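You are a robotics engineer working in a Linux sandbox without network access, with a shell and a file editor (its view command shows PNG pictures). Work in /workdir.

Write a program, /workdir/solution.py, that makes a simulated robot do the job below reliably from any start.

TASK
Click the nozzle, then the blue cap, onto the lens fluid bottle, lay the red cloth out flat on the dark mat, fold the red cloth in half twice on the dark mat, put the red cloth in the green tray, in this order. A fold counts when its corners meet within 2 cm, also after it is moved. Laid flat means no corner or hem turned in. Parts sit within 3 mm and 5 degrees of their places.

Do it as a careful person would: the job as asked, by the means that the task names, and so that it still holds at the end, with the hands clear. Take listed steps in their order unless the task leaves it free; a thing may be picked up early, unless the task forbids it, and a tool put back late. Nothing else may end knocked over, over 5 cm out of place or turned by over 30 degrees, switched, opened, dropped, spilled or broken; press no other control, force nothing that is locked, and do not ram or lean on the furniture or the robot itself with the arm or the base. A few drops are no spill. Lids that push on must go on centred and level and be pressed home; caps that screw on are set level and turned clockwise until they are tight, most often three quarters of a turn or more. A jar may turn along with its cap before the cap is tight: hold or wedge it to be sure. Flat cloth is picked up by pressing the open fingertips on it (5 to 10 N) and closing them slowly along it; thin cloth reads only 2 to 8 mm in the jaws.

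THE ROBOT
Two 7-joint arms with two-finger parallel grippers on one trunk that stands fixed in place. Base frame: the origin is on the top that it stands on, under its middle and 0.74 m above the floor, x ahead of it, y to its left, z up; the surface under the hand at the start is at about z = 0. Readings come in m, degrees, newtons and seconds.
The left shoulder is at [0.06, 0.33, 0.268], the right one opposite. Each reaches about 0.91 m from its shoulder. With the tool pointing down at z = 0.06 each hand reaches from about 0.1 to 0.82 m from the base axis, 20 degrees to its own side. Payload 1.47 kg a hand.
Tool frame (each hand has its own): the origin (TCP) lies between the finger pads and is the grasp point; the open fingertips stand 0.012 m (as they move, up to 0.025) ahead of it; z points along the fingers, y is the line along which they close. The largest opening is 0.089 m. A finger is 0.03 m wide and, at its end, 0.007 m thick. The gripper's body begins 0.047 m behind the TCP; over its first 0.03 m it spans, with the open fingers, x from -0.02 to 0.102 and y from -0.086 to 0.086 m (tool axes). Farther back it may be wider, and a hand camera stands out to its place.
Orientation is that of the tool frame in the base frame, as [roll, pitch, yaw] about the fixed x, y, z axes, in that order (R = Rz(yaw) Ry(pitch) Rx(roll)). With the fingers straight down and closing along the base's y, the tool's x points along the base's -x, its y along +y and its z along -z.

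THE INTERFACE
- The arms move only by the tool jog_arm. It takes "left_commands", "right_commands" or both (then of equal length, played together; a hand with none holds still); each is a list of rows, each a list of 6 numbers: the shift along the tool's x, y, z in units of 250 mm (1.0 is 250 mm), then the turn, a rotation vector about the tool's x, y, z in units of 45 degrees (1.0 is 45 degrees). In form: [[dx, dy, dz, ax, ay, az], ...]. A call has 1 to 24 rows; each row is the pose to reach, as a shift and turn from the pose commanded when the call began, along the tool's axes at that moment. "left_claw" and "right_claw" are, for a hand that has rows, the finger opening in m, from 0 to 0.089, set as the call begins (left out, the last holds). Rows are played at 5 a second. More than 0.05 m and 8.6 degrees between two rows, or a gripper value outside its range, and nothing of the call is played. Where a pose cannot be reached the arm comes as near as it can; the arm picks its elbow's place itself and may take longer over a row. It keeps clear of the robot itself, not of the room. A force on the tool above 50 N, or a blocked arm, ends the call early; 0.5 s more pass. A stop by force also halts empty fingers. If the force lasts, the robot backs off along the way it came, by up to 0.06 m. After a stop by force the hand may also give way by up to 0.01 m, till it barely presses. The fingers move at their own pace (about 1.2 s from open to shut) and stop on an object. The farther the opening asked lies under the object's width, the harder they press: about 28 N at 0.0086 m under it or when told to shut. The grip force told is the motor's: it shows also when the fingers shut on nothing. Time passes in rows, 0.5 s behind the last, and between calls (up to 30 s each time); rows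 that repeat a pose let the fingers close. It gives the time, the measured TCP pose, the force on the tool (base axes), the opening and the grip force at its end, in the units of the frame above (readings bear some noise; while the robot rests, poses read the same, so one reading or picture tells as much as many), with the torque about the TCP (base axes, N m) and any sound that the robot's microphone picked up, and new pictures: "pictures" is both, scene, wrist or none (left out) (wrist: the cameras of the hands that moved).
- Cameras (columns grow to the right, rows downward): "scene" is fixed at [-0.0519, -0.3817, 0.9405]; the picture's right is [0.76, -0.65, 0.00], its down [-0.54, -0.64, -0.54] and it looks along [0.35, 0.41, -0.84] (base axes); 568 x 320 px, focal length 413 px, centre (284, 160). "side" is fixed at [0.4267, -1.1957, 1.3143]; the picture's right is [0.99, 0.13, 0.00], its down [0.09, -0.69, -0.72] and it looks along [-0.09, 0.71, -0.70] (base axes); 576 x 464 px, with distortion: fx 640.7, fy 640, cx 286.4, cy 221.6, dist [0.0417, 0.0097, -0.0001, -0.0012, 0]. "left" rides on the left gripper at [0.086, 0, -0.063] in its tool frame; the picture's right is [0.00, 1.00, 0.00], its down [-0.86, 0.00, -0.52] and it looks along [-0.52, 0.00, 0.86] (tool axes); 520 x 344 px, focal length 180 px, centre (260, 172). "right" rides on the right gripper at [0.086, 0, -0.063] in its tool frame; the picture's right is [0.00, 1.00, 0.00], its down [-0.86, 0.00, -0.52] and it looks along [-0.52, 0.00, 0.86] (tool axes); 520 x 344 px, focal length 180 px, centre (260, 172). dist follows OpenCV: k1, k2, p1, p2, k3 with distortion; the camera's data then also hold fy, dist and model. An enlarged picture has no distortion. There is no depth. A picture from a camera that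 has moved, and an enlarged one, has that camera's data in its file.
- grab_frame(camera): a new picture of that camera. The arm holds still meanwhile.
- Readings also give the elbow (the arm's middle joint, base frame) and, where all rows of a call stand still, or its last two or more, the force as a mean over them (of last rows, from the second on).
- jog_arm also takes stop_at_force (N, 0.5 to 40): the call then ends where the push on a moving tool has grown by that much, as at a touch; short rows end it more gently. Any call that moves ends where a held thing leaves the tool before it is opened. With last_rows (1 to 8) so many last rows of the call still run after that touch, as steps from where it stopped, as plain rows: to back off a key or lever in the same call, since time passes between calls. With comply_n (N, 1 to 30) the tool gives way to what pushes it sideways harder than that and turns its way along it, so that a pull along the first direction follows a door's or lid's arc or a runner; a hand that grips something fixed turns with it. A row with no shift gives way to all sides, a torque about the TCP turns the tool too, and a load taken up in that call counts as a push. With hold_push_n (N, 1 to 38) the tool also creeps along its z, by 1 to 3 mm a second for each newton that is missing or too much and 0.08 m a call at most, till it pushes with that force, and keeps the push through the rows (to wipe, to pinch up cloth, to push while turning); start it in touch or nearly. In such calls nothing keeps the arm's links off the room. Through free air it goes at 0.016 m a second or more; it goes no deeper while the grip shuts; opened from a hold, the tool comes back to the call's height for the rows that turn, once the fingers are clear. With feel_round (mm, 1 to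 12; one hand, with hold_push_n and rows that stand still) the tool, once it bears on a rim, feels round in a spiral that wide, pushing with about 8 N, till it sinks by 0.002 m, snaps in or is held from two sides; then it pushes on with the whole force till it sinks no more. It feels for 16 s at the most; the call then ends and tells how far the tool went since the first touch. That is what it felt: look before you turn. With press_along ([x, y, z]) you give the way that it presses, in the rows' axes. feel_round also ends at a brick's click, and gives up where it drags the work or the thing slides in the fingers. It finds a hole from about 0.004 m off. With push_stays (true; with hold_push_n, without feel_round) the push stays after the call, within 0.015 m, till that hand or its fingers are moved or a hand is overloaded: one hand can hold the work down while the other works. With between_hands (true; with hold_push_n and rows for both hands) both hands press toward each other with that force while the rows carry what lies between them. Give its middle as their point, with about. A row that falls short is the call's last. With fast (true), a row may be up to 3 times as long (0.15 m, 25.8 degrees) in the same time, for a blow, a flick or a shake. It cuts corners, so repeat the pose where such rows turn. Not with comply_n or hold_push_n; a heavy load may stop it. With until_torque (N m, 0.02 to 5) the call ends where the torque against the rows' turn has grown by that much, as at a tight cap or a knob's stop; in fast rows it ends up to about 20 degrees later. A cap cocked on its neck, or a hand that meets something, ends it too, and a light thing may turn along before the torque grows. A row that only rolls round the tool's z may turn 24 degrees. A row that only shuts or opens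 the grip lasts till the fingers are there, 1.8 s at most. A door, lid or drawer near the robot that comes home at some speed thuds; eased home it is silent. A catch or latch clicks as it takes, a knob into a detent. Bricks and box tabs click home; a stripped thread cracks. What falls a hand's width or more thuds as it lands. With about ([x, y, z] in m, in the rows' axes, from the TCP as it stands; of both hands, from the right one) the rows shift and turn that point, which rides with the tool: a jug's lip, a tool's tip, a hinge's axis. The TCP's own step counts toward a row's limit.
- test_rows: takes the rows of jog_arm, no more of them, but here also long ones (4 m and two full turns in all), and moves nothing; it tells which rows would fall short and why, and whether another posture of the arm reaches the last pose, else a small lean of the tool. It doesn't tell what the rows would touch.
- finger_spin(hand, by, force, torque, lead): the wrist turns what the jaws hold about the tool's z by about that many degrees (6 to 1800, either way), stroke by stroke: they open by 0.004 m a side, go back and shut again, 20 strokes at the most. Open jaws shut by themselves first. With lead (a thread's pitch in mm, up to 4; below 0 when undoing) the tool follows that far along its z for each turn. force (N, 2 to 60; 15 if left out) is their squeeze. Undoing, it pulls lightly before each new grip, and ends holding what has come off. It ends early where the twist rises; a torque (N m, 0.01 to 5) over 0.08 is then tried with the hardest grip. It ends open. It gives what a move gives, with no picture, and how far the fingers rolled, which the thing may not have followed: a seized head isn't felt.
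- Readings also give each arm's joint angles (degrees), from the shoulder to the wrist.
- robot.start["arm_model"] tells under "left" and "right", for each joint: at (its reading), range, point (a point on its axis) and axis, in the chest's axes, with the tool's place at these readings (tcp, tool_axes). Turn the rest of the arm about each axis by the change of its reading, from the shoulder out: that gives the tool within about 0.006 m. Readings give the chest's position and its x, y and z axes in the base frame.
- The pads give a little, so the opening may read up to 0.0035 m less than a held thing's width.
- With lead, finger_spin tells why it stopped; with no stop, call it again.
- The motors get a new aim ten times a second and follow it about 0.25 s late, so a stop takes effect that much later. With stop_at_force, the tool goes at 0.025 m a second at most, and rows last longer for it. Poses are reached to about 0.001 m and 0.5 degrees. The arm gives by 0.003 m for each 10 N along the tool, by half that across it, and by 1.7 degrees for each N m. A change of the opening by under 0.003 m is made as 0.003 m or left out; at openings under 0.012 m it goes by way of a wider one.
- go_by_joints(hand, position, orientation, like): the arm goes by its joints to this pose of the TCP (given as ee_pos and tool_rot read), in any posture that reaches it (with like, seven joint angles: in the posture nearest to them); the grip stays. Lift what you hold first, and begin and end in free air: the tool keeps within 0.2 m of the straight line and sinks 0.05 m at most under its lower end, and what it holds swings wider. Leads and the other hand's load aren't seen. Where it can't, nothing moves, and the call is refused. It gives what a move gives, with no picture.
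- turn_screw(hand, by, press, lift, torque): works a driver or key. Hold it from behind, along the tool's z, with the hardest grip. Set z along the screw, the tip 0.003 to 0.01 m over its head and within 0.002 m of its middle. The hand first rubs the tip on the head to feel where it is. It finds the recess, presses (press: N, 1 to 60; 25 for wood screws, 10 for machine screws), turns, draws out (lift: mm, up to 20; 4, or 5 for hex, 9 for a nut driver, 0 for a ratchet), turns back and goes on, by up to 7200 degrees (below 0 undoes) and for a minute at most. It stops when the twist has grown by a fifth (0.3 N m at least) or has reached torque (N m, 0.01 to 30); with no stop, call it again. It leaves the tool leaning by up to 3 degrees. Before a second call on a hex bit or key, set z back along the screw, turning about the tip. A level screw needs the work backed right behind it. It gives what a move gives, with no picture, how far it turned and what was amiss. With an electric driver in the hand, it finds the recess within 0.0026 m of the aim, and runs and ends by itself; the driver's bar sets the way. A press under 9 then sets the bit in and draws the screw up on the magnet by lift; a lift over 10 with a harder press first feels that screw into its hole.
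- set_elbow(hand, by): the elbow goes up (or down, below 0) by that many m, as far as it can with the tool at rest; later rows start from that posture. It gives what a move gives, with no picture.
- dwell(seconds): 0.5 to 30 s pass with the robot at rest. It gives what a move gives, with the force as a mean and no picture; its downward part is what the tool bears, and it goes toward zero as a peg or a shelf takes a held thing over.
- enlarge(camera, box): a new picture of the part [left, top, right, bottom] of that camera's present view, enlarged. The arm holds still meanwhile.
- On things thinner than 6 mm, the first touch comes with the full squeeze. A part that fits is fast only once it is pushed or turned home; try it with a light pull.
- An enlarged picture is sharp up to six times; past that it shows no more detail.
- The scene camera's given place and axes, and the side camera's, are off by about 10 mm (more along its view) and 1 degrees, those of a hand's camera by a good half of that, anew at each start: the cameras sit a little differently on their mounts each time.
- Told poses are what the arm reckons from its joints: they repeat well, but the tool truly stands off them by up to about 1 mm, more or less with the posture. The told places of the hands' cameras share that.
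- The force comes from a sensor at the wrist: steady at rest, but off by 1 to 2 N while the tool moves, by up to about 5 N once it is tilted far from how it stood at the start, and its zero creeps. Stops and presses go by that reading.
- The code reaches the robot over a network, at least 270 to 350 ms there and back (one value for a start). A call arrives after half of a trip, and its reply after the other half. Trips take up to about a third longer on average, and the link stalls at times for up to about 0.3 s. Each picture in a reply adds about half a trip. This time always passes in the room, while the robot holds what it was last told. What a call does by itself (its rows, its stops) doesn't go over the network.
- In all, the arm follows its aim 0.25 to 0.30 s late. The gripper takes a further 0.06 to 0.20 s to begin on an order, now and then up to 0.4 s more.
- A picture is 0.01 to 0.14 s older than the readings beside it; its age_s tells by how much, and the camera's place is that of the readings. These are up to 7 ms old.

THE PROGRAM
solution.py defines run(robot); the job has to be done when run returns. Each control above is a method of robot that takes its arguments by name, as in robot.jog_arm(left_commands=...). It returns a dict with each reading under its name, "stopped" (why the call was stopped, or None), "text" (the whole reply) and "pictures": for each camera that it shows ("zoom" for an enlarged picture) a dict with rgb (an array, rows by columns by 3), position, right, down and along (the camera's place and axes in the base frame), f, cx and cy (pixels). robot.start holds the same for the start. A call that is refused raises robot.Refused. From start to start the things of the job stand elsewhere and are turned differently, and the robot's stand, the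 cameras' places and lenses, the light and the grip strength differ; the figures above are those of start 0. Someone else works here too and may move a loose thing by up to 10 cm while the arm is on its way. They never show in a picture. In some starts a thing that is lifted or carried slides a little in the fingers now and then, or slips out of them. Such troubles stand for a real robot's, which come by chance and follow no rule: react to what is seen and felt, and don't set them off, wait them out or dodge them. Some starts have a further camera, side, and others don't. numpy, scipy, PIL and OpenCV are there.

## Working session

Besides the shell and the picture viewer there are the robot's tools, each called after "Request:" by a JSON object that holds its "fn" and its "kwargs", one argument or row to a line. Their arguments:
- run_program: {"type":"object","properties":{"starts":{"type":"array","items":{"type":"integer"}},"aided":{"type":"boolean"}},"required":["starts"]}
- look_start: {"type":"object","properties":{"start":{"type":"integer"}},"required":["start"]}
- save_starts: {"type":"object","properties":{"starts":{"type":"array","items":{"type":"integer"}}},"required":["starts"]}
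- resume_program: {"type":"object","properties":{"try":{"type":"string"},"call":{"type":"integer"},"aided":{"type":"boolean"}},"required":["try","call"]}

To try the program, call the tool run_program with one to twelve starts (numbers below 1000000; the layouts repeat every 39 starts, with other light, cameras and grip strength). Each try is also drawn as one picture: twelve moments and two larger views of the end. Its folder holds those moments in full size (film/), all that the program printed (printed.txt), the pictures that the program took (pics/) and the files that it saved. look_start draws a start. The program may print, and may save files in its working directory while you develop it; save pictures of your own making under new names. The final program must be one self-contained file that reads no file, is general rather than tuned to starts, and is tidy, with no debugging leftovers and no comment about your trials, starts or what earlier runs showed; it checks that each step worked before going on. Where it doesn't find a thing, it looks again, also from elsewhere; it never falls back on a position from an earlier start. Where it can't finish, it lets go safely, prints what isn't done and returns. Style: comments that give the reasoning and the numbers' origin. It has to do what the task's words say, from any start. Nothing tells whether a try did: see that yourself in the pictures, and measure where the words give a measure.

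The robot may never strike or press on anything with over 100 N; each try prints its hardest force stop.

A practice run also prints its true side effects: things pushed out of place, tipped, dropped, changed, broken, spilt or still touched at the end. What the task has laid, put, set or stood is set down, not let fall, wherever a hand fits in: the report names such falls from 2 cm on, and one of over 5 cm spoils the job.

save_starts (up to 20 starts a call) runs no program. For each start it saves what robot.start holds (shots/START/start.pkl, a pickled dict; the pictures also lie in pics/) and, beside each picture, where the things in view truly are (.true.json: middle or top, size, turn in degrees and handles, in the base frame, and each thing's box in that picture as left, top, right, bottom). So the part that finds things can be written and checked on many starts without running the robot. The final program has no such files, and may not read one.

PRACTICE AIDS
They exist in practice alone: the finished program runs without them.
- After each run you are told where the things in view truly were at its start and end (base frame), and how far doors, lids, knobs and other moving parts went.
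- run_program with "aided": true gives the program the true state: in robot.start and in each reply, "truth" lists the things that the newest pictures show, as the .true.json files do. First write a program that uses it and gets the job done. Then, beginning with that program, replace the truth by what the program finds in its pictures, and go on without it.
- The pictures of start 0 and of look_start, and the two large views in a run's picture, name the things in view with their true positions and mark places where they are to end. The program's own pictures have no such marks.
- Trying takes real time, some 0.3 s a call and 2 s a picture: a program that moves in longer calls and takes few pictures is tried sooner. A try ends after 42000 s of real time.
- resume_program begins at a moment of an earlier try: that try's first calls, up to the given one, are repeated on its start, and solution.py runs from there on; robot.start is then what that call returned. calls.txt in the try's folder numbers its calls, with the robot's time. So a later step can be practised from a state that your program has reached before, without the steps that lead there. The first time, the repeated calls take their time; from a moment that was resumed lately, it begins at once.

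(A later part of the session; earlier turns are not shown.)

```bash
cd /workdir && cat dev/motion.py dev/vision.py
```

```text
import cv2
import numpy as np
from scipy import ndimage, optimize
from scipy.spatial.transform import Rotation

HANDS = ("left", "right")
OTHER = {"left": "right", "right": "left"}
SHOULDER = {"left": np.array([0.06, 0.33, 0.268]), "right": np.array([0.06, -0.33, 0.268])}
ROW_TIME = 0.2      # rows are played at 5 a second
MAX_ROWS = 24       # rows in one call
OPEN = 0.089        # largest opening of the jaws


class Failed(Exception):
    """A step did not work; the message says which."""


def unit(v):
    v = np.asarray(v, float)
    return v / max(np.linalg.norm(v), 1e-12)


def dist(a, b):
    return float(np.linalg.norm(np.subtract(a, b)))


def azimuth(v):
    return float(np.degrees(np.arctan2(v[1], v[0])))


def heading(degrees):
    return np.array([np.cos(np.radians(degrees)), np.sin(np.radians(degrees))])


def left_of(v):
    return np.array([-v[1], v[0]])


def wrap(degrees, period=360.0):
    return (degrees + period / 2) % period - period / 2


class Pose:
    """A pose of the tool: the TCP, the azimuth of the camera's side (yaw), and a lean.

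    The yaw is not wrapped, so it also says which way round the wrist has to turn. The lean is a
    level vector, in degrees, toward which the fingers point away from straight down.
    """

    def __init__(self, xy, z, yaw, lean=(0.0, 0.0)):
        self.p = np.array([xy[0], xy[1], z], float)
        self.yaw = float(yaw)
        self.lean = np.array(lean, float)

    @property
    def xy(self):
        return self.p[:2]

    @property
    def z(self):
        return self.p[2]

    @property
    def R(self):
        tip = Rotation.from_rotvec([self.lean[1], -self.lean[0], 0.0], degrees=True)
        return (tip * Rotation.from_euler("xyz", [180, 0, self.yaw], degrees=True)).as_matrix()

    @staticmethod
    def from_matrix(p, R, yaw_near):
        lean = unit(R[:2, 2]) * np.degrees(np.arccos(np.clip(-R[2, 2], -1, 1)))
        upright = Rotation.from_rotvec([-lean[1], lean[0], 0.0], degrees=True).as_matrix() @ R
        return Pose(p, p[2], yaw_near + wrap(azimuth(upright[:, 0]) - yaw_near), lean)

    def but(self, xy=None, z=None, yaw=None, lean=None):
        return Pose(self.xy if xy is None else xy, self.z if z is None else z,
                    self.yaw if yaw is None else yaw, self.lean if lean is None else lean)

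    def toward(self, other, t):
        p = self.p + (other.p - self.p) * t
        return Pose(p, p[2], self.yaw + (other.yaw - self.yaw) * t,
                    self.lean + (other.lean - self.lean) * t)


def arm_azimuth(hand, xy):
    return azimuth(np.asarray(xy)[:2] - SHOULDER[hand][:2])


def arm_radius(hand, xy):
    return dist(np.asarray(xy)[:2], SHOULDER[hand][:2])


def wrist_yaw(hand, xy, yaw, period=360.0):
    """The equal of this yaw that leaves the last joint nearest the middle of its range."""
    middle = arm_azimuth(hand, xy)
    return middle + wrap(yaw - middle, period)


def stretch(hand, pose):
    """Distance from shoulder to wrist centre (arm model: 0.247 m up the tool, 0.076 m inward)."""
    along = pose.R[:, 2]
    flange = pose.p - 0.247 * along - SHOULDER[hand]
    return float(np.linalg.norm(flange - 0.076 * unit(flange - along * (flange @ along))))


def within_reach(hand, pose):
    """The pose, leant outward or inward as far as the arm needs.

    By the arm model the wrist can be 0.135 to 0.649 m from the shoulder; these limits leave some bend.
    """
    outward = heading(arm_azimuth(hand, pose.xy)) * (1 if stretch(hand, pose) > 0.4 else -1)
    for lean in range(0, 70, 2):
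        leant = pose.but(lean=pose.lean + outward * lean)
        if 0.155 < stretch(hand, leant) < 0.62:
            break
    return leant


class Arms:
    """The robot's two arms, moved in base coordinates."""

    def __init__(self, robot):
        self.robot = robot
        self.reading = robot.start
        self.aim = {hand: self.measured(hand) for hand in HANDS}
        self.pushed = set()

    def note(self, reply):
        if "left_ee_pos" in reply:
            self.reading = reply
        return reply

    def measured(self, hand):
        p = np.array(self.reading[hand + "_ee_pos"], float)
        R = Rotation.from_euler("xyz", self.reading[hand + "_tool_rot"], degrees=True).as_matrix()
        # The last joint tells which turn the wrist is on; the two arms are mirror images.
        joint = self.reading[hand + "_joint angles"][6]
        return Pose.from_matrix(p, R, arm_azimuth(hand, p) + (joint if hand == "left" else -joint))

    def opening(self, hand):
        return self.reading[hand + "_grip_width"]

    def force(self, hand):
        return np.array(self.reading[hand + "_contact_force"], float)

    def rows(self, hand, poses):
        p, R = self.aim[hand].p, self.aim[hand].R
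        return [[*map(float, R.T @ (pose.p - p) / 0.25),
                 *map(float, Rotation.from_matrix(R.T @ pose.R).as_rotvec(degrees=True) / 45)]
                for pose in poses]

    def play(self, paths, claw=None, **options):
        """Play equally long lists of poses, one a row. True if they were all reached."""
        for first in range(0, len(next(iter(paths.values()))), MAX_ROWS):
            call = dict(options)
            for hand, path in paths.items():
                call[hand + "_commands"] = self.rows(hand, path[first:first + MAX_ROWS])
                if claw is not None and first == 0:
                    call[hand + "_claw"] = float(claw[hand] if isinstance(claw, dict) else claw)
            reply = self.note(self.robot.jog_arm(**call))
            cut = bool(reply["stopped"]) or "out of reach" in reply["text"]
            for hand, path in paths.items():
                # A held push leaves the commanded pose deeper than the tool, by an untold amount;
                # the two agree again once the tool has been moved into free air.
                last = path[first:first + MAX_ROWS][-1]
                if "hold_push_n" in options:
                    self.pushed.add(hand)
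                    last = self.measured(hand)
                elif hand in self.pushed and last.z > self.aim[hand].z + 0.01:
                    self.pushed.remove(hand)
                    last = self.measured(hand)
                self.aim[hand] = self.measured(hand) if cut else last
            if cut:
                return False
        return True

    def move(self, goals, speed=0.22, turn=40.0, rest=0, **options):
        """Go through poses (a pose or a list for each hand) in straight lines, the hands in step."""
        goals = {hand: goal if isinstance(goal, list) else [goal] for hand, goal in goals.items()}
        paths = {hand: [self.aim[hand]] for hand in goals}
        for leg in zip(*goals.values()):
            starts = [path[-1] for path in paths.values()]
            seconds = max(max(dist(a.p, b.p) / speed, (abs(a.yaw - b.yaw) + dist(a.lean, b.lean)) / turn)
                          for a, b in zip(starts, leg))
            count = max(1, int(np.ceil(seconds / ROW_TIME)))
            for path, a, b in zip(paths.values(), starts, leg):
                path += [a.toward(b, step / count) for step in range(1, count + 1)]
        return self.play({hand: path[1:] + path[-1:] * rest for hand, path in paths.items()}, **options)

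    def swing(self, hand, pose):
        """Go through free air by the joints, to the posture with the elbow straight up.

        Left to themselves over many moves, the elbows wander outward until they meet a wall.
        """
        side = 1 if hand == "right" else -1
        bearing, radius = arm_azimuth(hand, pose.xy), arm_radius(hand, pose.xy)
        # Shoulder, elbow and wrist pitch need only be rough; these hold for a hand held high.
        like = [side * bearing, 170 * (radius - 0.47), 0, 195 - 190 * radius, 0, 75, side * (bearing - pose.yaw)]
        turn = Rotation.from_matrix(pose.R).as_euler("xyz", degrees=True)
        reply = self.note(self.robot.go_by_joints(hand=hand, position=pose.p.tolist(), orientation=turn.tolist(),
                                                  like=[float(angle) for angle in like]))
        self.aim[hand] = self.measured(hand)
        self.pushed.discard(hand)
        return not reply["stopped"]

    def stay(self, hands, rows=1, **options):
        return self.play({hand: [self.aim[hand]] * rows for hand in hands}, **options)

CAMERA_IN_TOOL = np.array([0.086, 0.0, -0.063])


class Picture:
    """A picture and its camera; the mount's error (turn, then shift, in camera axes) is taken out."""

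    def __init__(self, data, mount=np.zeros(6)):
        self.data = data
        self.rgb = data["rgb"]
        told = np.stack([data["right"], data["down"], data["along"]], axis=1).astype(float)
        told = Rotation.from_matrix(told).as_matrix()
        self.axes = told @ Rotation.from_rotvec(mount[:3]).as_matrix()
        self.position = np.asarray(data["position"], float) + told @ mount[3:]
        self.f = float(data["f"])
        # The told centre counts from the picture's edge, array indices from the first pixel's middle.
        self.centre = np.array([data["cx"], data["cy"]], float) - 0.5

    def project(self, points):
        local = (np.asarray(points, float) - self.position) @ self.axes
        return self.centre + self.f * local[..., :2] / np.maximum(local[..., 2:], 1e-4)

    def ray(self, pixels):
        flat = (np.asarray(pixels, float) - self.centre) / self.f
        return np.concatenate([flat, np.ones_like(flat[..., :1])], axis=-1) @ self.axes.T

    def on_plane(self, pixels, z):
        """Where the rays of these pixels meet the level plane at height z (x and y)."""
        ray = self.ray(pixels)
        return self.position[:2] + ray[..., :2] * (z - self.position[2]) / ray[..., 2:]

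    def shows(self, pixels, margin=1):
        height, width = self.rgb.shape[:2]
        return ((pixels[..., 0] >= margin) & (pixels[..., 0] <= width - 1 - margin)
                & (pixels[..., 1] >= margin) & (pixels[..., 1] <= height - 1 - margin))

    def clear_of_fingers(self, pixels):
        """False for the wedge low in a hand camera's view that the open fingers can cover."""
        flat = (pixels - self.centre) / self.f
        u, v = np.abs(flat[..., 0]), flat[..., 1]
        return (v < 0.19) | ((u < 0.33) & (v < 0.6))

    def sample(self, pixels):
        """Colours (floats) at these pixels; black outside the picture."""
        shape = pixels.shape[:-1]
        flat = pixels.reshape(-1, 2)
        planes = [ndimage.map_coordinates(self.rgb[..., k], [flat[:, 1], flat[:, 0]], order=1, output=float)
                  for k in range(3)]
        return np.stack(planes, axis=-1).reshape(*shape, 3)


def at_height(xy, z):
    xy = np.asarray(xy, float)
    return np.concatenate([xy, np.full_like(xy[..., :1], z)], axis=-1)


class Plan:
    """A picture redrawn as seen from straight above, for things at height z; columns run along x."""

    def __init__(self, picture, low, high, step, z=0.0):
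        self.low, self.step = np.asarray(low, float), step
        x, y = np.meshgrid(np.arange(low[0], high[0], step), np.arange(low[1], high[1], step))
        pixels = picture.project(at_height(np.stack([x, y], axis=-1), z))
        self.seen = picture.shows(pixels) & picture.clear_of_fingers(pixels)
        self.rgb = cv2.remap(picture.rgb.astype(np.float32), pixels.astype(np.float32), None, cv2.INTER_LINEAR)

    def place(self, cells):
        return self.low + np.asarray(cells, float) * self.step

    def cell(self, xy):
        return (np.asarray(xy, float) - self.low) / self.step


def camera_over(hand, xy, height, yaw, lean=15.0):
    """The pose that puts the hand's camera over xy.

    The camera looks 31 degrees toward the fingers; with a lean of 15 degrees it sees about 29
    degrees to either side of straight down before the picture ends or the fingers begin.
    """
    pose = Pose(xy, height, wrist_yaw(hand, xy, yaw), heading(yaw) * lean)
    p = pose.p - pose.R @ CAMERA_IN_TOOL
    return pose.but(xy=p, z=p[2])


class Rectangle:
    """A rectangle on the table: its middle, the azimuth of its first axis and its two sizes."""

    def __init__(self, middle, yaw, size):
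        self.middle, self.yaw, self.size = np.array(middle, float), float(yaw), np.array(size, float)
        self.axes = np.array([heading(yaw), heading(yaw + 90)])

    @staticmethod
    def around(points):
        middle, size, yaw = cv2.minAreaRect((np.asarray(points) * 1000).astype(np.float32))
        quarter_turns = round(yaw / 90)
        return Rectangle(np.array(middle) / 1000, yaw - 90 * quarter_turns,
                         np.roll(size, quarter_turns) / 1000)

    def corners(self):
        """Counterclockwise."""
        return self.middle + np.array([[1, 1], [-1, 1], [-1, -1], [1, -1]]) * self.size / 2 @ self.axes

    def outside(self, xy):
        """How far a point lies outside (below 0: inside)."""
        over = np.abs((np.asarray(xy) - self.middle) @ self.axes.T) - self.size / 2
        return np.linalg.norm(np.maximum(over, 0), axis=-1) + np.minimum(over.max(axis=-1), 0)


def warmth(rgb):
    """Red against blue, free of brightness: about 0.1 on the wooden table, below 0 on the mat."""
    return (rgb[..., 0] - rgb[..., 2]) / (rgb.sum(axis=-1) + 10)


def greenness(rgb):
    return (rgb[..., 1] - np.maximum(rgb[..., 0], rgb[..., 2])) / (rgb.sum(axis=-1) + 10)


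def redness(rgb):
    return (rgb[..., 0] - np.maximum(rgb[..., 1], rgb[..., 2])) / (rgb.sum(axis=-1) + 10)


def disc(radius):
    return cv2.getStructuringElement(cv2.MORPH_ELLIPSE, (2 * radius + 1, 2 * radius + 1))


def blobs(mask):
    """The connected parts of a mask, the largest first."""
    count, labels, stats, _ = cv2.connectedComponentsWithStats(mask.astype(np.uint8), connectivity=4)
    for label in 1 + np.argsort(-stats[1:, cv2.CC_STAT_AREA]):
        yield labels == label


def outline(mask):
    contours, _ = cv2.findContours(mask.astype(np.uint8), cv2.RETR_EXTERNAL, cv2.CHAIN_APPROX_NONE)
    return max(contours, key=len)[:, 0].astype(float)


def find_mat(pictures):
    """The mat, roughly: the largest patch in front of the robot that is both dark and cool."""
    plans = [Plan(picture, (0.05, -0.35), (0.75, 0.65), 0.004) for picture in pictures]
    votes = np.zeros(plans[0].seen.shape)
    for plan in plans:
        rgb = cv2.GaussianBlur(plan.rgb, (0, 0), 1)
        plain = plan.seen & (greenness(rgb) < 0.05) & (redness(rgb) < 0.15)
        level = np.clip(128 + 500 * warmth(rgb), 0, 255).astype(np.uint8)
        cool = level <= cv2.threshold(level[plain], 0, 255, cv2.THRESH_OTSU)[0]
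        dark = rgb.mean(axis=-1) < 1.8 * np.median(rgb.mean(axis=-1)[plain & cool])
        votes += np.where(plain & cool & dark, 1, -1) * plan.seen
    patch = next(blobs(cv2.morphologyEx((votes > 0).astype(np.uint8), cv2.MORPH_OPEN, disc(5))), None)
    if patch is None or patch.sum() * 0.004 ** 2 < 0.08:
        return None
    return Rectangle.around(plans[0].place(outline(patch)))


def mat_edge_pixels(picture, mat, reach):
    """Pixels on the mat's four edges, searched up to `reach` to either side of where they should be."""
    corners, pixels, sides = mat.corners(), [], []
    offsets = np.arange(-reach - 0.008, reach + 0.008, 0.0005)
    for side in range(4):
        a, b = corners[side], corners[(side + 1) % 4]
        outward = -left_of(unit(b - a))
        for share in np.linspace(0.04, 0.96, 36):
            line = picture.project(at_height(a + (b - a) * share + offsets[:, None] * outward, 0.0))
            if not np.all(picture.shows(line, 3) & picture.clear_of_fingers(line)):
                continue
            rgb = picture.sample(line)
            inner, outer = rgb[:8].mean(axis=0), rgb[-8:].mean(axis=0)
            if not 0.08 < warmth(outer) - warmth(inner) < 0.3 or outer.sum() < 1.15 * inner.sum():
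                continue
            # The edge is where the colour has gone half the way from the mat's to the table's.
            part = (rgb - inner) @ (outer - inner) / np.sum((outer - inner) ** 2)
            k = int(np.argmax(part > 0.5))
            if np.abs(rgb - inner - part[:, None] * (outer - inner)).max() > 0.2 * np.linalg.norm(outer - inner) \
                    or part[k:].min() < 0.45 or k == 0:
                continue
            pixels.append(line[k - 1] + (line[k] - line[k - 1]) * (0.5 - part[k - 1]) / (part[k] - part[k - 1]))
            sides.append(side)
    return np.reshape(pixels, (-1, 2)), np.array(sides, int)


def calibrate(views, mat):
    """Fit both hand cameras' mount errors, and the mat, to the mat's edges in (hand, picture) views.

    Seen with the wrist turned different ways, the edges only agree when the mounts are right.
    """
    def unpack(x):
        return {"left": x[:6], "right": x[6:12]}, Rectangle(x[12:14], np.degrees(x[14]), x[15:17])

    def residuals(x, edges):
        mounts, rectangle = unpack(x)
        # The mounts are told to be good to some 0.6 degrees and 6 mm.
        parts = [x[:12] / np.tile([0.01, 0.01, 0.01, 0.006, 0.006, 0.006], 2)]
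        for (hand, data), (pixels, sides) in zip(views, edges):
            ends = Picture(data, mounts[hand]).project(at_height(rectangle.corners(), 0.0))
            along = np.roll(ends, -1, axis=0) - ends
            across = along[:, ::-1] * [1, -1] / np.linalg.norm(along, axis=1, keepdims=True)
            parts.append(np.sum((pixels - ends[sides]) * across[sides], axis=1) / 0.4)
        return np.concatenate(parts)

    x = np.concatenate([np.zeros(12), mat.middle, [np.radians(mat.yaw)], mat.size])
    for reach in (0.025, 0.008, 0.003):
        mounts, mat = unpack(x)
        edges = [mat_edge_pixels(Picture(data, mounts[hand]), mat, reach) for hand, data in views]
        fit = optimize.least_squares(residuals, x, args=(edges,), loss="soft_l1", x_scale=0.01)
        x = fit.x
    mounts, mat = unpack(x)
    return mounts, mat, float(np.median(np.abs(fit.fun[12:])) * 0.4), [len(sides) for _, sides in edges]
```

```bash
cd /workdir && cat dev/space.py dev/clothsee.py dev/bench.py
```

```text
def body(hand, pose):
    """Balls (x, y, z, radius) that cover the arm at this pose, with its elbow up.

    The hand's sizes are those told for the gripper and its camera; upper arm (0.298 m) and forearm
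    (0.351 m) come from the arm model.
    """
    R, shoulder = pose.R, SHOULDER[hand]
    own = np.array([[0, 0, 0.005, 0.025], [0, 0.055, -0.055, 0.032], [0, -0.055, -0.055, 0.032],
                    [0.075, 0.025, -0.075, 0.035], [0.075, -0.025, -0.075, 0.035],
                    [0, 0, -0.09, 0.05], [0, 0, -0.14, 0.05], [0, 0, -0.19, 0.05], [0, 0, -0.25, 0.055]])
    flange = pose.p - 0.247 * R[:, 2] - shoulder
    wrist = flange - 0.076 * unit(flange - R[:, 2] * (flange @ R[:, 2]))
    span = np.linalg.norm(wrist)
    along = (0.298 ** 2 - 0.351 ** 2 + span ** 2) / (2 * span)
    up = unit(np.array([0, 0, span ** 2]) - wrist * wrist[2])
    elbow = wrist / span * along + up * np.sqrt(max(0.298 ** 2 - along ** 2, 0))
    links = np.vstack([np.linspace(wrist, elbow, 7), np.linspace(elbow, 0 * elbow, 6)[1:]]) + shoulder
    return np.vstack([np.c_[pose.p + own[:, :3] @ R.T, own[:, 3]], np.c_[links, np.full(len(links), 0.06)]])


def gap(balls, others):
    between = np.linalg.norm(balls[:, None, :3] - others[None, :, :3], axis=2)
    return float((between - balls[:, None, 3] - others[None, :, 3]).min())


def post(xy, height, radius):
    return np.array([[xy[0], xy[1], z, radius] for z in np.arange(0, height + 0.001, radius)])


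class Room:
    """What is known of the table: the mat, the tray and the places of the small things."""

    def __init__(self):
        self.mat = self.tray = None
        self.things = {}

    def margin(self, poses):
        """The least room, in m, that the hands at these poses have; below 0 they can't be there."""
        balls = {hand: body(hand, pose) for hand, pose in poses.items()}
        room = [gap(*balls.values())] if len(balls) == 2 else []
        for hand, pose in poses.items():
            own = balls[hand]
            room += [0.645 - stretch(hand, pose), stretch(hand, pose) - 0.138, arm_radius(hand, pose.xy) - 0.15,
                     (168 - abs(pose.yaw - arm_azimuth(hand, pose.xy))) / 1000,
                     # A wall stands 10 cm behind the mat, and further right a window sill juts out to 6 cm.
                     self.mat.middle[0] + self.mat.size[0] / 2
                     - (own[:, 0] + own[:, 3] - np.where(own[:, 1] - own[:, 3] < self.mat.middle[1] - 0.1, 0.055, 0.085)).max(),
                     gap(own[:9], np.vstack([post((0, 0), 0.6, 0.035), post(SHOULDER[hand], 0.27, 0.065)]))]
            if "bottle" in self.things:
                room.append(gap(own, post(self.things["bottle"], 0.08, 0.026)) - 0.01)
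            if pose.z < 0.055:
                room.append(abs(self.tray.outside(pose.xy)) - 0.025)
        return min(room)

SIDE = 0.29     # the cloth is a square of this side


class Tip:
    """A point where the cloth's outline turns outward sharply."""

    def __init__(self, shape, index):
        line, count = shape.line, len(shape.line)
        self.index = index
        fits = []
        for way in (1, -1):
            arm = line[(index + way * np.arange(3, 15)) % count]
            middle = arm.mean(axis=0)
            _, spread, axes = np.linalg.svd(arm - middle)
            fits.append((middle, axes[0] * np.sign(axes[0] @ (arm[-1] - arm[0])), spread[1] / np.sqrt(len(arm))))
        (p, a, bend_a), (q, b, bend_b) = fits
        self.arms = (a, b)
        self.angle = float(np.degrees(np.arccos(np.clip(a @ b, -1, 1))))
        self.inward = unit(a + b + 0.01 * left_of(a - b))
        self.xy = line[index]
        apex = p + a * np.linalg.lstsq(np.c_[a, -b], q - p, rcond=None)[0][0]
        self.blunt = dist(apex, self.xy)
        self.bend = max(bend_a, bend_b)
        if self.blunt < 0.005:
            self.xy = apex


class Shape:
    """The cloth as one picture shows it from above."""

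    def __init__(self, plan, mask):
        self.plan, self.mask = plan, mask
        self.area = mask.sum() * plan.step ** 2
        self.middle = plan.place(np.argwhere(mask).mean(axis=0)[::-1])
        raw = ndimage.gaussian_filter1d(plan.place(outline(mask)), 1.2, axis=0, mode="wrap")
        if cv2.contourArea(raw.astype(np.float32), oriented=True) < 0:
            raw = raw[::-1]
        raw = np.vstack([raw, raw[:1]])
        run = np.r_[0, np.cumsum(np.linalg.norm(np.diff(raw, axis=0), axis=1))]
        # The outline runs counterclockwise with a point every 2 mm.
        self.line = np.stack([np.interp(np.arange(0, run[-1], 0.002), run, raw[:, k]) for k in (0, 1)], axis=1)
        ahead, behind = np.roll(self.line, -7, axis=0) - self.line, self.line - np.roll(self.line, 7, axis=0)
        turn = np.degrees(np.arctan2(behind[:, 0] * ahead[:, 1] - behind[:, 1] * ahead[:, 0],
                                     np.sum(behind * ahead, axis=1)))
        peaks = (turn > 35) & (turn == ndimage.maximum_filter1d(turn, 15, mode="wrap"))
        self.tips = [Tip(self, index) for index in np.flatnonzero(peaks)]
        self.whole = not (cv2.dilate(mask.astype(np.uint8), disc(4)) & ~plan.seen).any()
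        self.corners = self.fit_corners()
        self.sides = np.linalg.norm(np.roll(self.corners, -1, axis=0) - self.corners, axis=1)
        self.missing = np.array([-self.depth(corner) for corner in self.corners])

    def fit_corners(self):
        """Counterclockwise corners of the four straight lines that follow the outline best."""
        box = Rectangle.around(self.line).corners()
        corners = box
        for _ in range(2):
            along = np.roll(corners, -1, axis=0) - corners
            length = np.maximum(np.linalg.norm(along, axis=1), 1e-6)
            offset = self.line[:, None] - corners
            share = np.sum(offset * along, axis=2) / length ** 2
            away = np.abs(offset[..., 0] * along[:, 1] - offset[..., 1] * along[:, 0]) / length
            fits = []
            for side in range(4):
                points = self.line[(away.argmin(axis=1) == side) & (np.abs(share[:, side] - 0.5) < 0.4)]
                if len(points) < 10:
                    return box
                fits.append(cv2.fitLine((points * 1000).astype(np.float32), cv2.DIST_HUBER, 1.0, 0.01, 0.01)[:, 0])
            corners = np.array([(a[2:] + a[:2] * np.linalg.lstsq(np.c_[a[:2], -b[:2]], b[2:] - a[2:], rcond=None)[0][0])
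                                for a, b in zip(np.roll(fits, 1, axis=0), fits)], float) / 1000
            if np.abs(corners - box).max() > 0.05:
                return box
        return corners

    def depth(self, xy):
        """How far inside the outline a point lies (below 0: outside)."""
        return cv2.pointPolygonTest((self.line * 1000).astype(np.float32), tuple(np.asarray(xy) * 1000.0), True) / 1000


def find_cloth(picture, around, reach=0.3, step=0.001, z=0.002):
    """The largest red patch near a place, or None."""
    plan = Plan(picture, np.asarray(around) - reach, np.asarray(around) + reach, step, z)
    red = redness(cv2.GaussianBlur(plan.rgb, (0, 0), 0.7)) * plan.seen
    core = next(blobs(cv2.morphologyEx((red > 0.2).astype(np.uint8), cv2.MORPH_OPEN, disc(2))), None)
    if core is None or core.sum() * step ** 2 < 0.004:
        return None
    mask = next(m for m in blobs(red > 0.5 * np.median(red[core])) if (m & core).any())
    return Shape(plan, ndimage.binary_fill_holes(mask))

FINGERTIP = 0.025   # nearly shut, the fingertips stand this far ahead of the TCP
CLEAR = 0.20        # at this height the fingers pass over everything on the table


def by_fingertips(hand, xy, yaw, lean=(0.0, 0.0)):
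    """The pose whose fingertips touch the table at xy."""
    pose = within_reach(hand, Pose(xy, FINGERTIP, wrist_yaw(hand, xy, yaw), lean))
    return pose.but(xy=pose.xy - FINGERTIP * pose.R[:2, 2])


class Bench(Arms):
    """The arms with their cameras, and what they have found out about the table."""

    def __init__(self, robot):
        super().__init__(robot)
        self.room = Room()
        self.mounts = {hand: np.zeros(6) for hand in HANDS}
        # Where a hand waits: high, on its own side, out of the other hand's way and view.
        self.parking = {"left": Pose((0.26, 0.48), 0.28, 10), "right": Pose((0.33, -0.27), 0.30, 0)}

    def go(self, hand, pose):
        """Take an empty hand to a pose high over the table, with its fingers open."""
        if self.aim[hand].z < CLEAR - 0.01 or self.opening(hand) < OPEN - 0.005:
            self.move({hand: self.aim[hand].but(z=max(CLEAR, self.aim[hand].z))}, claw=OPEN)
        try:
            self.swing(hand, pose)
        except self.robot.Refused:
            self.move({hand: within_reach(hand, pose)}, rest=1)

    def park(self, hand):
        if dist(self.aim[hand].p, self.parking[hand].p) > 0.01:
            self.go(hand, self.parking[hand])

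    def picture(self, hand):
        return Picture(self.note(self.robot.grab_frame(camera=hand))["pictures"][hand], self.mounts[hand])

    def close_up(self, hand, picture, points, border=8):
        """An enlarged picture of the part of the present view that holds these points."""
        pixels = picture.project(points)
        low = np.maximum(pixels.min(axis=0) - border, 0)
        high = np.minimum(pixels.max(axis=0) + border, picture.rgb.shape[1::-1])
        box = [int(edge) for edge in (*low, *high)]
        return Picture(self.robot.enlarge(camera=hand, box=box)["pictures"]["zoom"], self.mounts[hand])

    def look(self, hand, xy, height, yaw):
        self.park(OTHER[hand])
        self.go(hand, camera_over(hand, xy, height, yaw))
        return self.picture(hand)

    def touch(self, hand, pose):
        """Lower the hand at this place until the fingertips meet what lies there."""
        # The force reading wavers while the tool moves, so a stop in mid-air is no touch.
        for _ in range(3):
            self.move({hand: pose.but(z=FINGERTIP - 0.02)}, speed=0.025, stop_at_force=3)
            if self.aim[hand].z < FINGERTIP + 0.012:
                return True
        return False

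    def shift(self, hands, by=(0.0, 0.0), up=0.0, **options):
        return self.move({hand: self.aim[hand].but(xy=self.aim[hand].xy + by, z=self.aim[hand].z + up)
                          for hand in hands}, **options)

    def rise(self, hands, z=CLEAR, **options):
        return self.move({hand: within_reach(hand, self.aim[hand].but(z=z)) for hand in hands}, **options)
```

```bash
cd /workdir && cat dev/cloth.py
```

```text
def midpoint(poses):
    return (poses["left"].xy + poses["right"].xy) / 2


def bearing(poses):
    """Azimuth of the line from the right hand to the left."""
    return azimuth(poses["left"].xy - poses["right"].xy)


def carried(poses, middle, z, turn=0.0, wider=0.0):
    """Two hands moved as one body: turned about their middle, which goes to a new place."""
    spin = np.array([heading(turn), left_of(heading(turn))]).T
    offsets = {hand: spin @ (pose.xy - midpoint(poses)) for hand, pose in poses.items()}
    return {hand: Pose(middle + offsets[hand] + unit(offsets[hand]) * wider / 2, z, pose.yaw + turn, spin @ pose.lean)
            for hand, pose in poses.items()}


def eased(poses):
    """Two-hand poses, leant as far as the arms need to reach them and to keep clear of each other."""
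    poses = {hand: within_reach(hand, pose) for hand, pose in poses.items()}
    right, left = poses["right"], body("left", poses["left"])
    # The mat lies before the left shoulder, so it is the right wrist that has to keep back.
    for lean in range(0, 25, 3):
        leant = right.but(lean=right.lean + heading(arm_azimuth("right", right.xy) + 25) * lean)
        leant = leant.but(xy=right.xy - FINGERTIP * (leant.R - right.R)[:2, 2])
        if gap(left, body("right", leant)) > 0.008:
            break
    return {"left": poses["left"], "right": leant}


def by_hand(steps):
    """A list of two-hand poses as two lists of poses."""
    steps = [eased(step) for step in steps]
    return {hand: [step[hand] for step in steps] for hand in HANDS}


def grip_at(shape, tip, toward):
    """Where to pinch a tip, and the azimuth (outward) of the ridge that the jaws will raise."""
    if 72 < tip.angle < 108:
        # A square corner is taken just inside one hem, with the ridge along the line that will be
        # pulled taut; the corner itself then ends between the jaws.
        along, across = sorted(tip.arms, key=lambda arm: -arm @ toward)
        grip = tip.xy + along * 0.012 + across * 0.030
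        if shape.depth(grip) > 0.007:
            return grip, azimuth(-along)
    # Otherwise go in toward the bulk of the cloth nearby until both fingers are on it, or nearly.
    cloth = shape.plan.place(np.argwhere(shape.mask)[::5, ::-1])
    inward = unit(cloth[np.linalg.norm(cloth - tip.xy, axis=1) < 0.05].mean(axis=0) - tip.xy)
    return tip.xy + inward * np.interp(tip.angle, (60, 100), (0.034, 0.026)), azimuth(-inward)


class ClothWork:
    """Lays the cloth flat, folds it twice and puts it in the tray."""

    def __init__(self, bench):
        self.bench, self.room = bench, bench.room
        self.random = np.random.default_rng(0)
        self.place = self.flat_place()
        self.last_seen = self.room.things["cloth"]
        self.last_held, self.last_area = [], 0.0

    def flat_place(self):
        """The middle of the flat cloth: as far right as tray and bottle allow, for the right arm's reach."""
        mat = self.room.mat
        for y in np.arange(max(mat.middle[1] - 0.06, 0.10), mat.middle[1] + 0.08, 0.01):
            sheet = Rectangle((mat.middle[0] + 0.03, y), 0, (SIDE + 0.08, SIDE))
            hem = np.linspace(*sheet.corners()[2:], 9)
            if self.room.tray.outside(hem).min() > 0.04 and sheet.outside(self.room.things["bottle"]) > 0.07:
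                break
        return sheet.middle

    # ---- seeing

    def view(self, around=None, tag=""):
        """The cloth's shape, from above and enlarged."""
        bench = self.bench
        around = self.last_seen if around is None else around
        for turn in (20, -25, 70, 0):
            hand = "right" if around[1] < self.room.mat.middle[1] - 0.24 else "left"
            yaw = arm_azimuth(hand, around) + (turn if hand == "left" else -turn)
            picture = bench.look(hand, around, 0.42, yaw)
            shape = find_cloth(picture, around, 0.4, 0.002)
            if shape is None:
                around = self.place if hand == "right" else self.room.mat.middle - (0.1, 0.45)
                continue
            around = self.last_seen = shape.middle
            if shape.whole:
                break
        if shape is None:
            raise Failed("the red cloth is nowhere in sight")
        picture = bench.close_up(hand, picture, at_height(shape.line, 0.002))
        shape = find_cloth(picture, shape.middle, 0.26) or shape
        label(self, shape, picture, hand, tag)  #DEV
        return shape

    # ---- gripping

    def pinch(self, poses, opening=0.045, push=5.0, settle=3):
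        """Pinch up the cloth under each hand; returns the hands that hold it.

        The tool sinks no further while the jaws move, so only the push that has built up in the
        `settle` rows before bears on the cloth: little of it takes one layer, more takes two.
        """
        bench, hands = self.bench, list(poses)
        bench.move({hand: pose.but(z=0.05) for hand, pose in poses.items()}, claw=opening, rest=1)
        for hand, pose in poses.items():
            bench.touch(hand, pose)
        if settle:
            bench.stay(hands, settle, hold_push_n=push)
        bench.stay(hands, 2, hold_push_n=push, claw=0.0055)
        bench.stay(hands, claw=0.0)
        bench.shift(hands, up=0.02, speed=0.1, rest=1)
        LOG("PINCH", [(h, bench.opening(h), bench.reading[h + "_grasp_force"]) for h in hands])  #DEV
        return self.holding(hands)

    def holding(self, hands):
        # Pinched cloth reads 1.5 mm or more in the jaws, empty jaws under 1 mm.
        return [hand for hand in hands if self.bench.opening(hand) > 0.001]

    def let_go(self, hands):
        self.bench.stay(hands, claw=0.05)
        self.bench.shift(hands, up=0.04, speed=0.1)
        self.bench.rise(hands, claw=OPEN)

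    # ---- laying flat

    def lay_flat(self):
        """Spread the cloth again and again, each time by its best corners, until it lies flat."""
        smoothed = squared = 0
        for _ in range(ROUNDS):
            shape = self.view(tag="flat")
            on_mat = self.room.mat.outside(shape.line).max() < 0 < self.room.tray.outside(shape.line).min() - 0.005
            if on_mat and is_flat(shape):
                if squared < 3 and self.square_up(shape):
                    squared += 1
                    continue
                return shape
            if on_mat and is_nearly_flat(shape) and smoothed < 2 and self.smooth(shape):
                smoothed += 1
                continue
            smoothed = squared = 0
            plan = self.plan_spread(shape) if self.room.mat.outside(shape.middle) < 0 else None
            self.last_held, self.last_area = [], shape.area
            if plan:
                self.spread(*plan)
            else:
                self.fetch(shape)
        raise Failed("the cloth would not lie flat")

    def fetch(self, shape):
        """Lift the cloth by one tip, so that it unfolds by its weight, and draw it out on the mat."""
        bench, options = self.bench, []
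        for tip in shape.tips:
            xy, ridge = grip_at(shape, tip, heading(self.random.uniform(0, 360)))
            worth = corner_chance(tip) + 0.2 * self.random.random()
            for hand in HANDS:
                for yaw in (ridge, ridge + 180):
                    pose = by_fingertips(hand, xy, yaw)
                    strain = np.linalg.norm(pose.lean) / 30 + abs(pose.yaw - arm_azimuth(hand, xy)) / 1000
                    if self.room.margin({hand: pose}) > 0:
                        options.append((worth - strain - arm_radius(hand, xy), hand, pose))
        if not options:
            raise Failed("the cloth shows no tip to take it by")
        _, hand, pose = max(options, key=lambda option: option[0])
        mark(self, [pose.xy], "fetch " + hand[0])  #DEV
        bench.park(OTHER[hand])
        bench.go(hand, within_reach(hand, pose.but(z=CLEAR)))
        if self.pinch({hand: pose}, push=6.0, settle=0):
            self.draw_out(hand)
        self.let_go([hand])

    def draw_out(self, hand):
        """Carry the cloth, hanging from one hand, to the far side of the mat and draw it back across."""
        bench = self.bench
        held = bench.aim[hand].but(lean=(0, 0))
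        way = heading(-80 if hand == "right" else 80)
        start = self.place - way * 0.19 + (-0.05, 0.03)
        start[1] = np.clip(start[1], self.room.mat.middle[1] - 0.13, bench.parking["left"].xy[1] - 0.22)
        yaw = np.clip(held.yaw, *(arm_azimuth(hand, start) + np.array([-110, 110])))
        # Hanging by a corner the cloth is 0.41 m long; from 0.54 m it clears the bottle.
        high = [held.but(z=0.25), held.but(z=0.54), Pose((held.xy + start) / 2, 0.54, (held.yaw + yaw) / 2),
                Pose(start, 0.48, yaw)]
        bench.move({hand: [within_reach(hand, pose) for pose in high]}, rest=5)
        low = [Pose(start + way * run, z, yaw) for run, z in ((0.01, 0.40), (0.33, 0.06), (0.35, 0.035))]
        bench.move({hand: [within_reach(hand, pose) for pose in low]}, speed=0.15)
        self.last_seen = self.place

    def plan_spread(self, shape):
        """The most promising pair of tips that the two hands can take, with the way to carry them."""
        stuck = shape.area < self.last_area + 0.04 * SIDE ** 2
        plans = []
        for worth, a, b in sorted(((pair_worth(shape, a, b), a, b) for index, a in enumerate(shape.tips)
                                   for b in shape.tips[:index] if dist(a.xy, b.xy) > 0.15), key=lambda pair: -pair[0])[:8]:
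            ways = [*self.ways_to_hang(shape, a, b), *self.ways_to_hang(shape, b, a)]
            if not ways:
                continue
            _, poses, path, way = max(ways, key=lambda option: option[0])
            # The same two tips again would only bring the same result.
            again = sum(min(dist(xy, a.xy), dist(xy, b.xy)) < 0.06 for xy in self.last_held) == 2
            worth += 0.3 * (way > 0) - 2.0 * (again and stuck) + 0.2 * self.random.random()
            plans.append((worth, (a, b), (poses, path, way)))
        if not plans:
            return None
        _, (a, b), plan = max(plans, key=lambda option: option[0])
        LOG("PAIR", a.k, b.k, round(dist(a.xy, b.xy), 2))  #DEV
        return plan

    def ways_to_hang(self, shape, left, right):
        """Workable ways (score, grips, path, direction of the lay) for these tips in these hands."""
        grips = {"left": grip_at(shape, left, unit(right.xy - left.xy)),
                 "right": grip_at(shape, right, unit(left.xy - right.xy))}
        turn = wrap(90 - azimuth(grips["left"][0] - grips["right"][0]))
        if abs(turn) > 115:
            return
        for flips in ((0, 0), (0, 180), (180, 0), (180, 180)):
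            poses = {hand: by_fingertips(hand, xy, ridge + flip) for (hand, (xy, ridge)), flip in zip(grips.items(), flips)}
            if max(np.linalg.norm(pose.lean) for pose in poses.values()) > 12:
                continue
            # The cloth is drawn on the way that it already trails, so the same face stays up;
            # turning it over leaves a strip folded back.
            middle = midpoint(poses)
            way = 1 if (middle - shape.middle) @ heading(-turn) > -0.02 else -1
            hang = np.array([0.225 if way > 0 else self.room.mat.middle[0] + 0.205, self.place[1]])
            upright = {hand: pose.but(lean=(0, 0)) for hand, pose in poses.items()}
            path = [carried(upright, middle + (hang - middle) * t, 0.14 + 0.24 * min(1, 2 * t), turn * t)
                    for t in np.linspace(0, 1, 5)]
            # Near the end of its range a wrist stops turning along, and the cloth twists instead.
            for step in path[1:]:
                step["left"].yaw = np.clip(step["left"].yaw, -150, 140)
                step["right"].yaw = np.clip(step["right"].yaw, -105, 190)
            room = min(self.room.margin(poses), self.path_room(path))
            if room > 0.002:
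                yield min(room, 0.015) - 0.00003 * abs(turn) - 0.002 * sum(flips) / 180, poses, path, way

    def hover(self, poses):
        """Bring both hands over their grips, the right one last and each from its outer side."""
        for hand in HANDS:
            outward = unit(poses[hand].xy - poses[OTHER[hand]].xy)
            self.bench.go(hand, within_reach(hand, poses[hand].but(xy=poses[hand].xy + 0.03 * outward, z=CLEAR)))

    def pull_taut(self, limit):
        """Part the hands until the cloth between them pulls with 2 N, then ease off."""
        bench = self.bench
        poses = dict(bench.aim)
        middle, z, span = midpoint(poses), poses["left"].z, dist(poses["left"].xy, poses["right"].xy)
        bench.move(carried(poses, middle, z, wider=limit - span), speed=0.025, stop_at_force=2)
        taut = dist(bench.aim["left"].xy, bench.aim["right"].xy) - 0.005
        return carried(poses, middle, z, wider=taut - span), taut

    def spread(self, poses, path, way):
        """Hang the cloth from two tips, pull them apart and draw it down flat across the mat."""
        bench, mat = self.bench, self.room.mat
        mark(self, [p.xy for p in poses.values()], "way %d" % way)  #DEV
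        self.hover(poses)
        if len(self.pinch(poses, push=6.0, settle=0)) < 2:
            return self.let_go(HANDS)
        bench.move(by_hand(path))
        # No two points of the cloth lie farther apart than its diagonal, 0.41 m.
        taut, span = self.pull_taut(0.42)
        held = self.holding(HANDS)
        LOG("TAUT %.3f" % span, held)  #DEV
        if len(held) < 2:
            for hand in HANDS:
                if hand not in held:
                    bench.park(hand)
            for hand in held:
                self.draw_out(hand)
                self.let_go([hand])
            return
        bench.move(taut, rest=5)
        taut = {hand: pose.but(lean=(0, 0)) for hand, pose in taut.items()}
        begin, end = midpoint(taut)[0], mat.middle[0] + 0.17 if way > 0 else 0.31
        y = self.place[1] + max(0, span / 2 - 0.14)
        steps = ((begin + way * 0.02, 0.31), (end - way * 0.05, 0.07), (end, 0.045), (end - way * 0.005, 0.029))
        bench.move(by_hand([carried(taut, np.array([x, y]), z) for x, z in steps]), speed=0.15)
        if span < 0.3:
            # Opening under a light push and drawing on smooths the pinched ridge out again.
            bench.stay(HANDS, 2, hold_push_n=5)
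            bench.shift(HANDS, by=(way * 0.025, 0), speed=0.03, rest=1, claw=0.055, hold_push_n=5)
        self.let_go(HANDS)
        self.last_seen, self.last_held = np.array([end - way * 0.13, y]), [bench.aim[hand].xy for hand in HANDS]

    def pull_apart(self, shape, a, b, by):
        """Press shut fingertips on two corners and slide them apart. False if the hands can't."""
        bench, options = self.bench, []
        spots = [shape.corners[k] + unit(shape.middle - shape.corners[k]) * (0.02 + max(0, shape.missing[k])) for k in (a, b)]
        for ends in (spots, spots[::-1]):
            for turns in ((0, 0), (90, -90), (180, -90), (90, 180), (0, 180), (180, 0)):
                poses = {hand: by_fingertips(hand, xy, turn) for hand, xy, turn in zip(HANDS, ends, turns)}
                apart = carried(poses, midpoint(poses), FINGERTIP, wider=by)
                room = min(self.room.margin(poses), self.room.margin(apart), 0.015)
                options.append((room - sum(np.linalg.norm(pose.lean) for pose in poses.values()) / 3000, poses, apart))
        room, poses, apart = max(options, key=lambda option: option[0])
        LOG("PULL", a, b, round(by, 3), "room %.3f" % room)  #DEV
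        if room < 0:
            return False
        mark(self, [p.xy for p in poses.values()], "pull")  #DEV
        bench.park("right")
        self.hover(poses)
        bench.move({hand: pose.but(z=0.045) for hand, pose in poses.items()}, claw=0.012, rest=1)
        for hand, pose in poses.items():
            bench.touch(hand, pose)
        bench.stay(HANDS, 2, hold_push_n=4)
        bench.move({hand: apart[hand].but(z=bench.aim[hand].z) for hand in HANDS}, speed=0.02, rest=2, hold_push_n=4)
        bench.shift(HANDS, up=0.03, speed=0.05)
        return True

    def smooth(self, shape):
        """Pull every short hem straight, which takes out the ridges that cross it."""
        return any([self.pull_apart(shape, k, (k + 1) % 4, SIDE + 0.02 - shape.sides[k])
                    for k in range(4) if shape.sides[k] < SIDE - 0.006])

    def square_up(self, shape):
        """Pull the shorter diagonal out. A woven cloth keeps a skew, and the folds would double it."""
        diagonals = np.linalg.norm(shape.corners[:2] - shape.corners[2:], axis=1)
        short = int(np.argmin(diagonals))
        LOG("SKEW", diagonals)  #DEV
        return np.ptp(diagonals) > 0.007 and self.pull_apart(shape, short, short + 2, np.ptp(diagonals) / 2 + V.pick("over", (0.003, 0.007)))

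    # ---- folding

    # Laying a hanging fold down: (distance before the ridge's last place, height of the TCP).
    LAY = ((0.235, 0.19), (0.225, 0.16), (0.16, 0.14), (0.03, 0.05), (0.015, 0.034))

    def fold_path(self, poses, ridge, end):
        """Two-hand poses that lift a pinched ridge, turn it to an azimuth and lay it down at `end`."""
        way, turn, middle = heading(ridge - 90), wrap(ridge - bearing(poses)), midpoint(poses)
        hang = [carried(poses, middle + (end - way * self.LAY[0][0] - middle) * t, 0.20, turn * t)
                for t in np.linspace(0, 1, 4)]
        return hang, [carried(poses, end - way * before, z, turn) for before, z in self.LAY]

    def path_room(self, steps):
        return min(self.room.margin(eased(step)) for step in steps)

    def lay_fold(self, poses, ridge, end):
        bench, way = self.bench, heading(ridge - 90)
        hang, lay = self.fold_path(poses, ridge, end)
        bench.move(by_hand(hang + lay[:1]), speed=0.1, turn=25, rest=3)
        truth(self, "hung", shot=True)  #DEV
        lay_trials(self, lay, end, way)
        self.last_seen = end - way * SIDE / 4

    def strip_places(self):
        """Ridge azimuths and places for the first fold that keep the strip on the mat and free, best first."""
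        mat, places = self.room.mat, []
        # The strip is left aslant, so that for the second fold the hands stand side by side.
        for ridge in (105, 115, 125, 133):
            for middle in mat.middle + np.mgrid[-0.04:0.09:0.02, -0.09:0.08:0.02].reshape(2, -1).T:
                strip = Rectangle(middle, ridge, (SIDE, SIDE / 2))
                rim = np.linspace(strip.corners(), np.roll(strip.corners(), 1, axis=0), 6)
                if mat.outside(rim).max() < -0.015 and self.room.tray.outside(rim).min() > 0.025 \
                        and strip.outside(self.room.things["bottle"]) > 0.06:
                    places.append((dist(middle, (0.41, 0.14)) + abs(ridge - 125) / 300, ridge, middle))
        return [(ridge, middle + heading(ridge - 90) * SIDE / 4) for _, ridge, middle in sorted(places, key=lambda p: p[0])]

    def plan_strip(self, shape):
        """Grips, ridge azimuth and place for the first fold, or None."""
        hems, grips = (shape.corners + np.roll(shape.corners, -1, axis=0)) / 2, []
        for index in range(4):
            across = unit(hems[index] - hems[index - 2])
            ends = hems[index] - across * 0.015, hems[index - 2] + across * 0.015
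            for flips in ((0, 180), (180, 180), (0, 0), (180, 0)):
                poses = {hand: by_fingertips(hand, xy, azimuth(across) + flip) for hand, xy, flip in zip(HANDS, ends, flips)}
                if abs(wrap(azimuth(across) - 115)) < 70 and self.room.margin(poses) > 0.002:
                    grips.append(poses)
        for ridge, end in self.strip_places():
            for poses in sorted(grips, key=lambda poses: abs(wrap(bearing(poses) - ridge))):
                hang, lay = self.fold_path(poses, ridge, end)
                if self.path_room([lay[-1], lay[0], lay[2], hang[0]]) > 0.004:
                    return poses, ridge, end
        return None

    def fold_once(self, shape):
        """Pinch the middle line at both hems and lift: the halves hang face to face, corner on corner."""
        bench, plan = self.bench, self.plan_strip(shape)
        if plan is None:
            return None
        poses, ridge, end = plan
        LOG("FOLD1", ridge, end, round(bearing(poses)))  #DEV
        self.hover(poses)
        if len(self.pinch(poses, 0.05, 6.0)) < 2:
            self.let_go(HANDS)
            return None
        bench.move(carried(poses, midpoint(poses), 0.10), speed=0.1, rest=1)
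        poses = carried(poses, midpoint(poses), 0.10, wider=V.pick("wider", (0.0, 0.006)) + max(0, SIDE - 0.03 - dist(poses["left"].xy, poses["right"].xy)))
        self.lay_fold(poses, ridge, end)
        return heading(ridge - 90)

    def plan_packet(self, poses):
        """Ridge azimuth and place for the second fold, so that the packet faces a free way to the tray."""
        mat, tray, options = self.room.mat, self.room.tray, []
        for ridge in range(-10, 50, 5):
            way = heading(ridge - 90)
            for middle in mat.middle + np.mgrid[-0.10:0.14:0.03, -0.15:0.12:0.03].reshape(2, -1).T:
                packet = Rectangle(middle, ridge, (SIDE / 2, SIDE / 2))
                end, course = middle + way * SIDE / 4, azimuth(tray.middle - middle)
                route = np.linspace(middle - way * 0.12, tray.middle, 12)
                if mat.outside(packet.corners()).max() > -0.015 or tray.outside(end) < 0.09 or mat.outside(route[0]) > 0:
                    continue
                near = np.linalg.norm(route - self.room.things["bottle"], axis=1).min()
                cost = abs(wrap(course - azimuth(way))) + 0.5 * abs(wrap(course - tray.yaw, 90)) \
                    + 40 * dist(middle, tray.middle) + 2000 * max(0, 0.14 - near) + 1.3 * max(0, 25 - ridge)
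                options.append((cost, ridge, end))
        for cost, ridge, end in sorted(options, key=lambda option: option[0]):
            hang, lay = self.fold_path(poses, ridge, end)
            if self.path_room(lay[::2] + hang) > 0.002:
                LOG("PACKET cost %.0f" % cost, ridge, end, "turn %.0f" % wrap(azimuth(tray.middle - end) - ridge + 90))  #DEV
                return ridge, end
        return None
```

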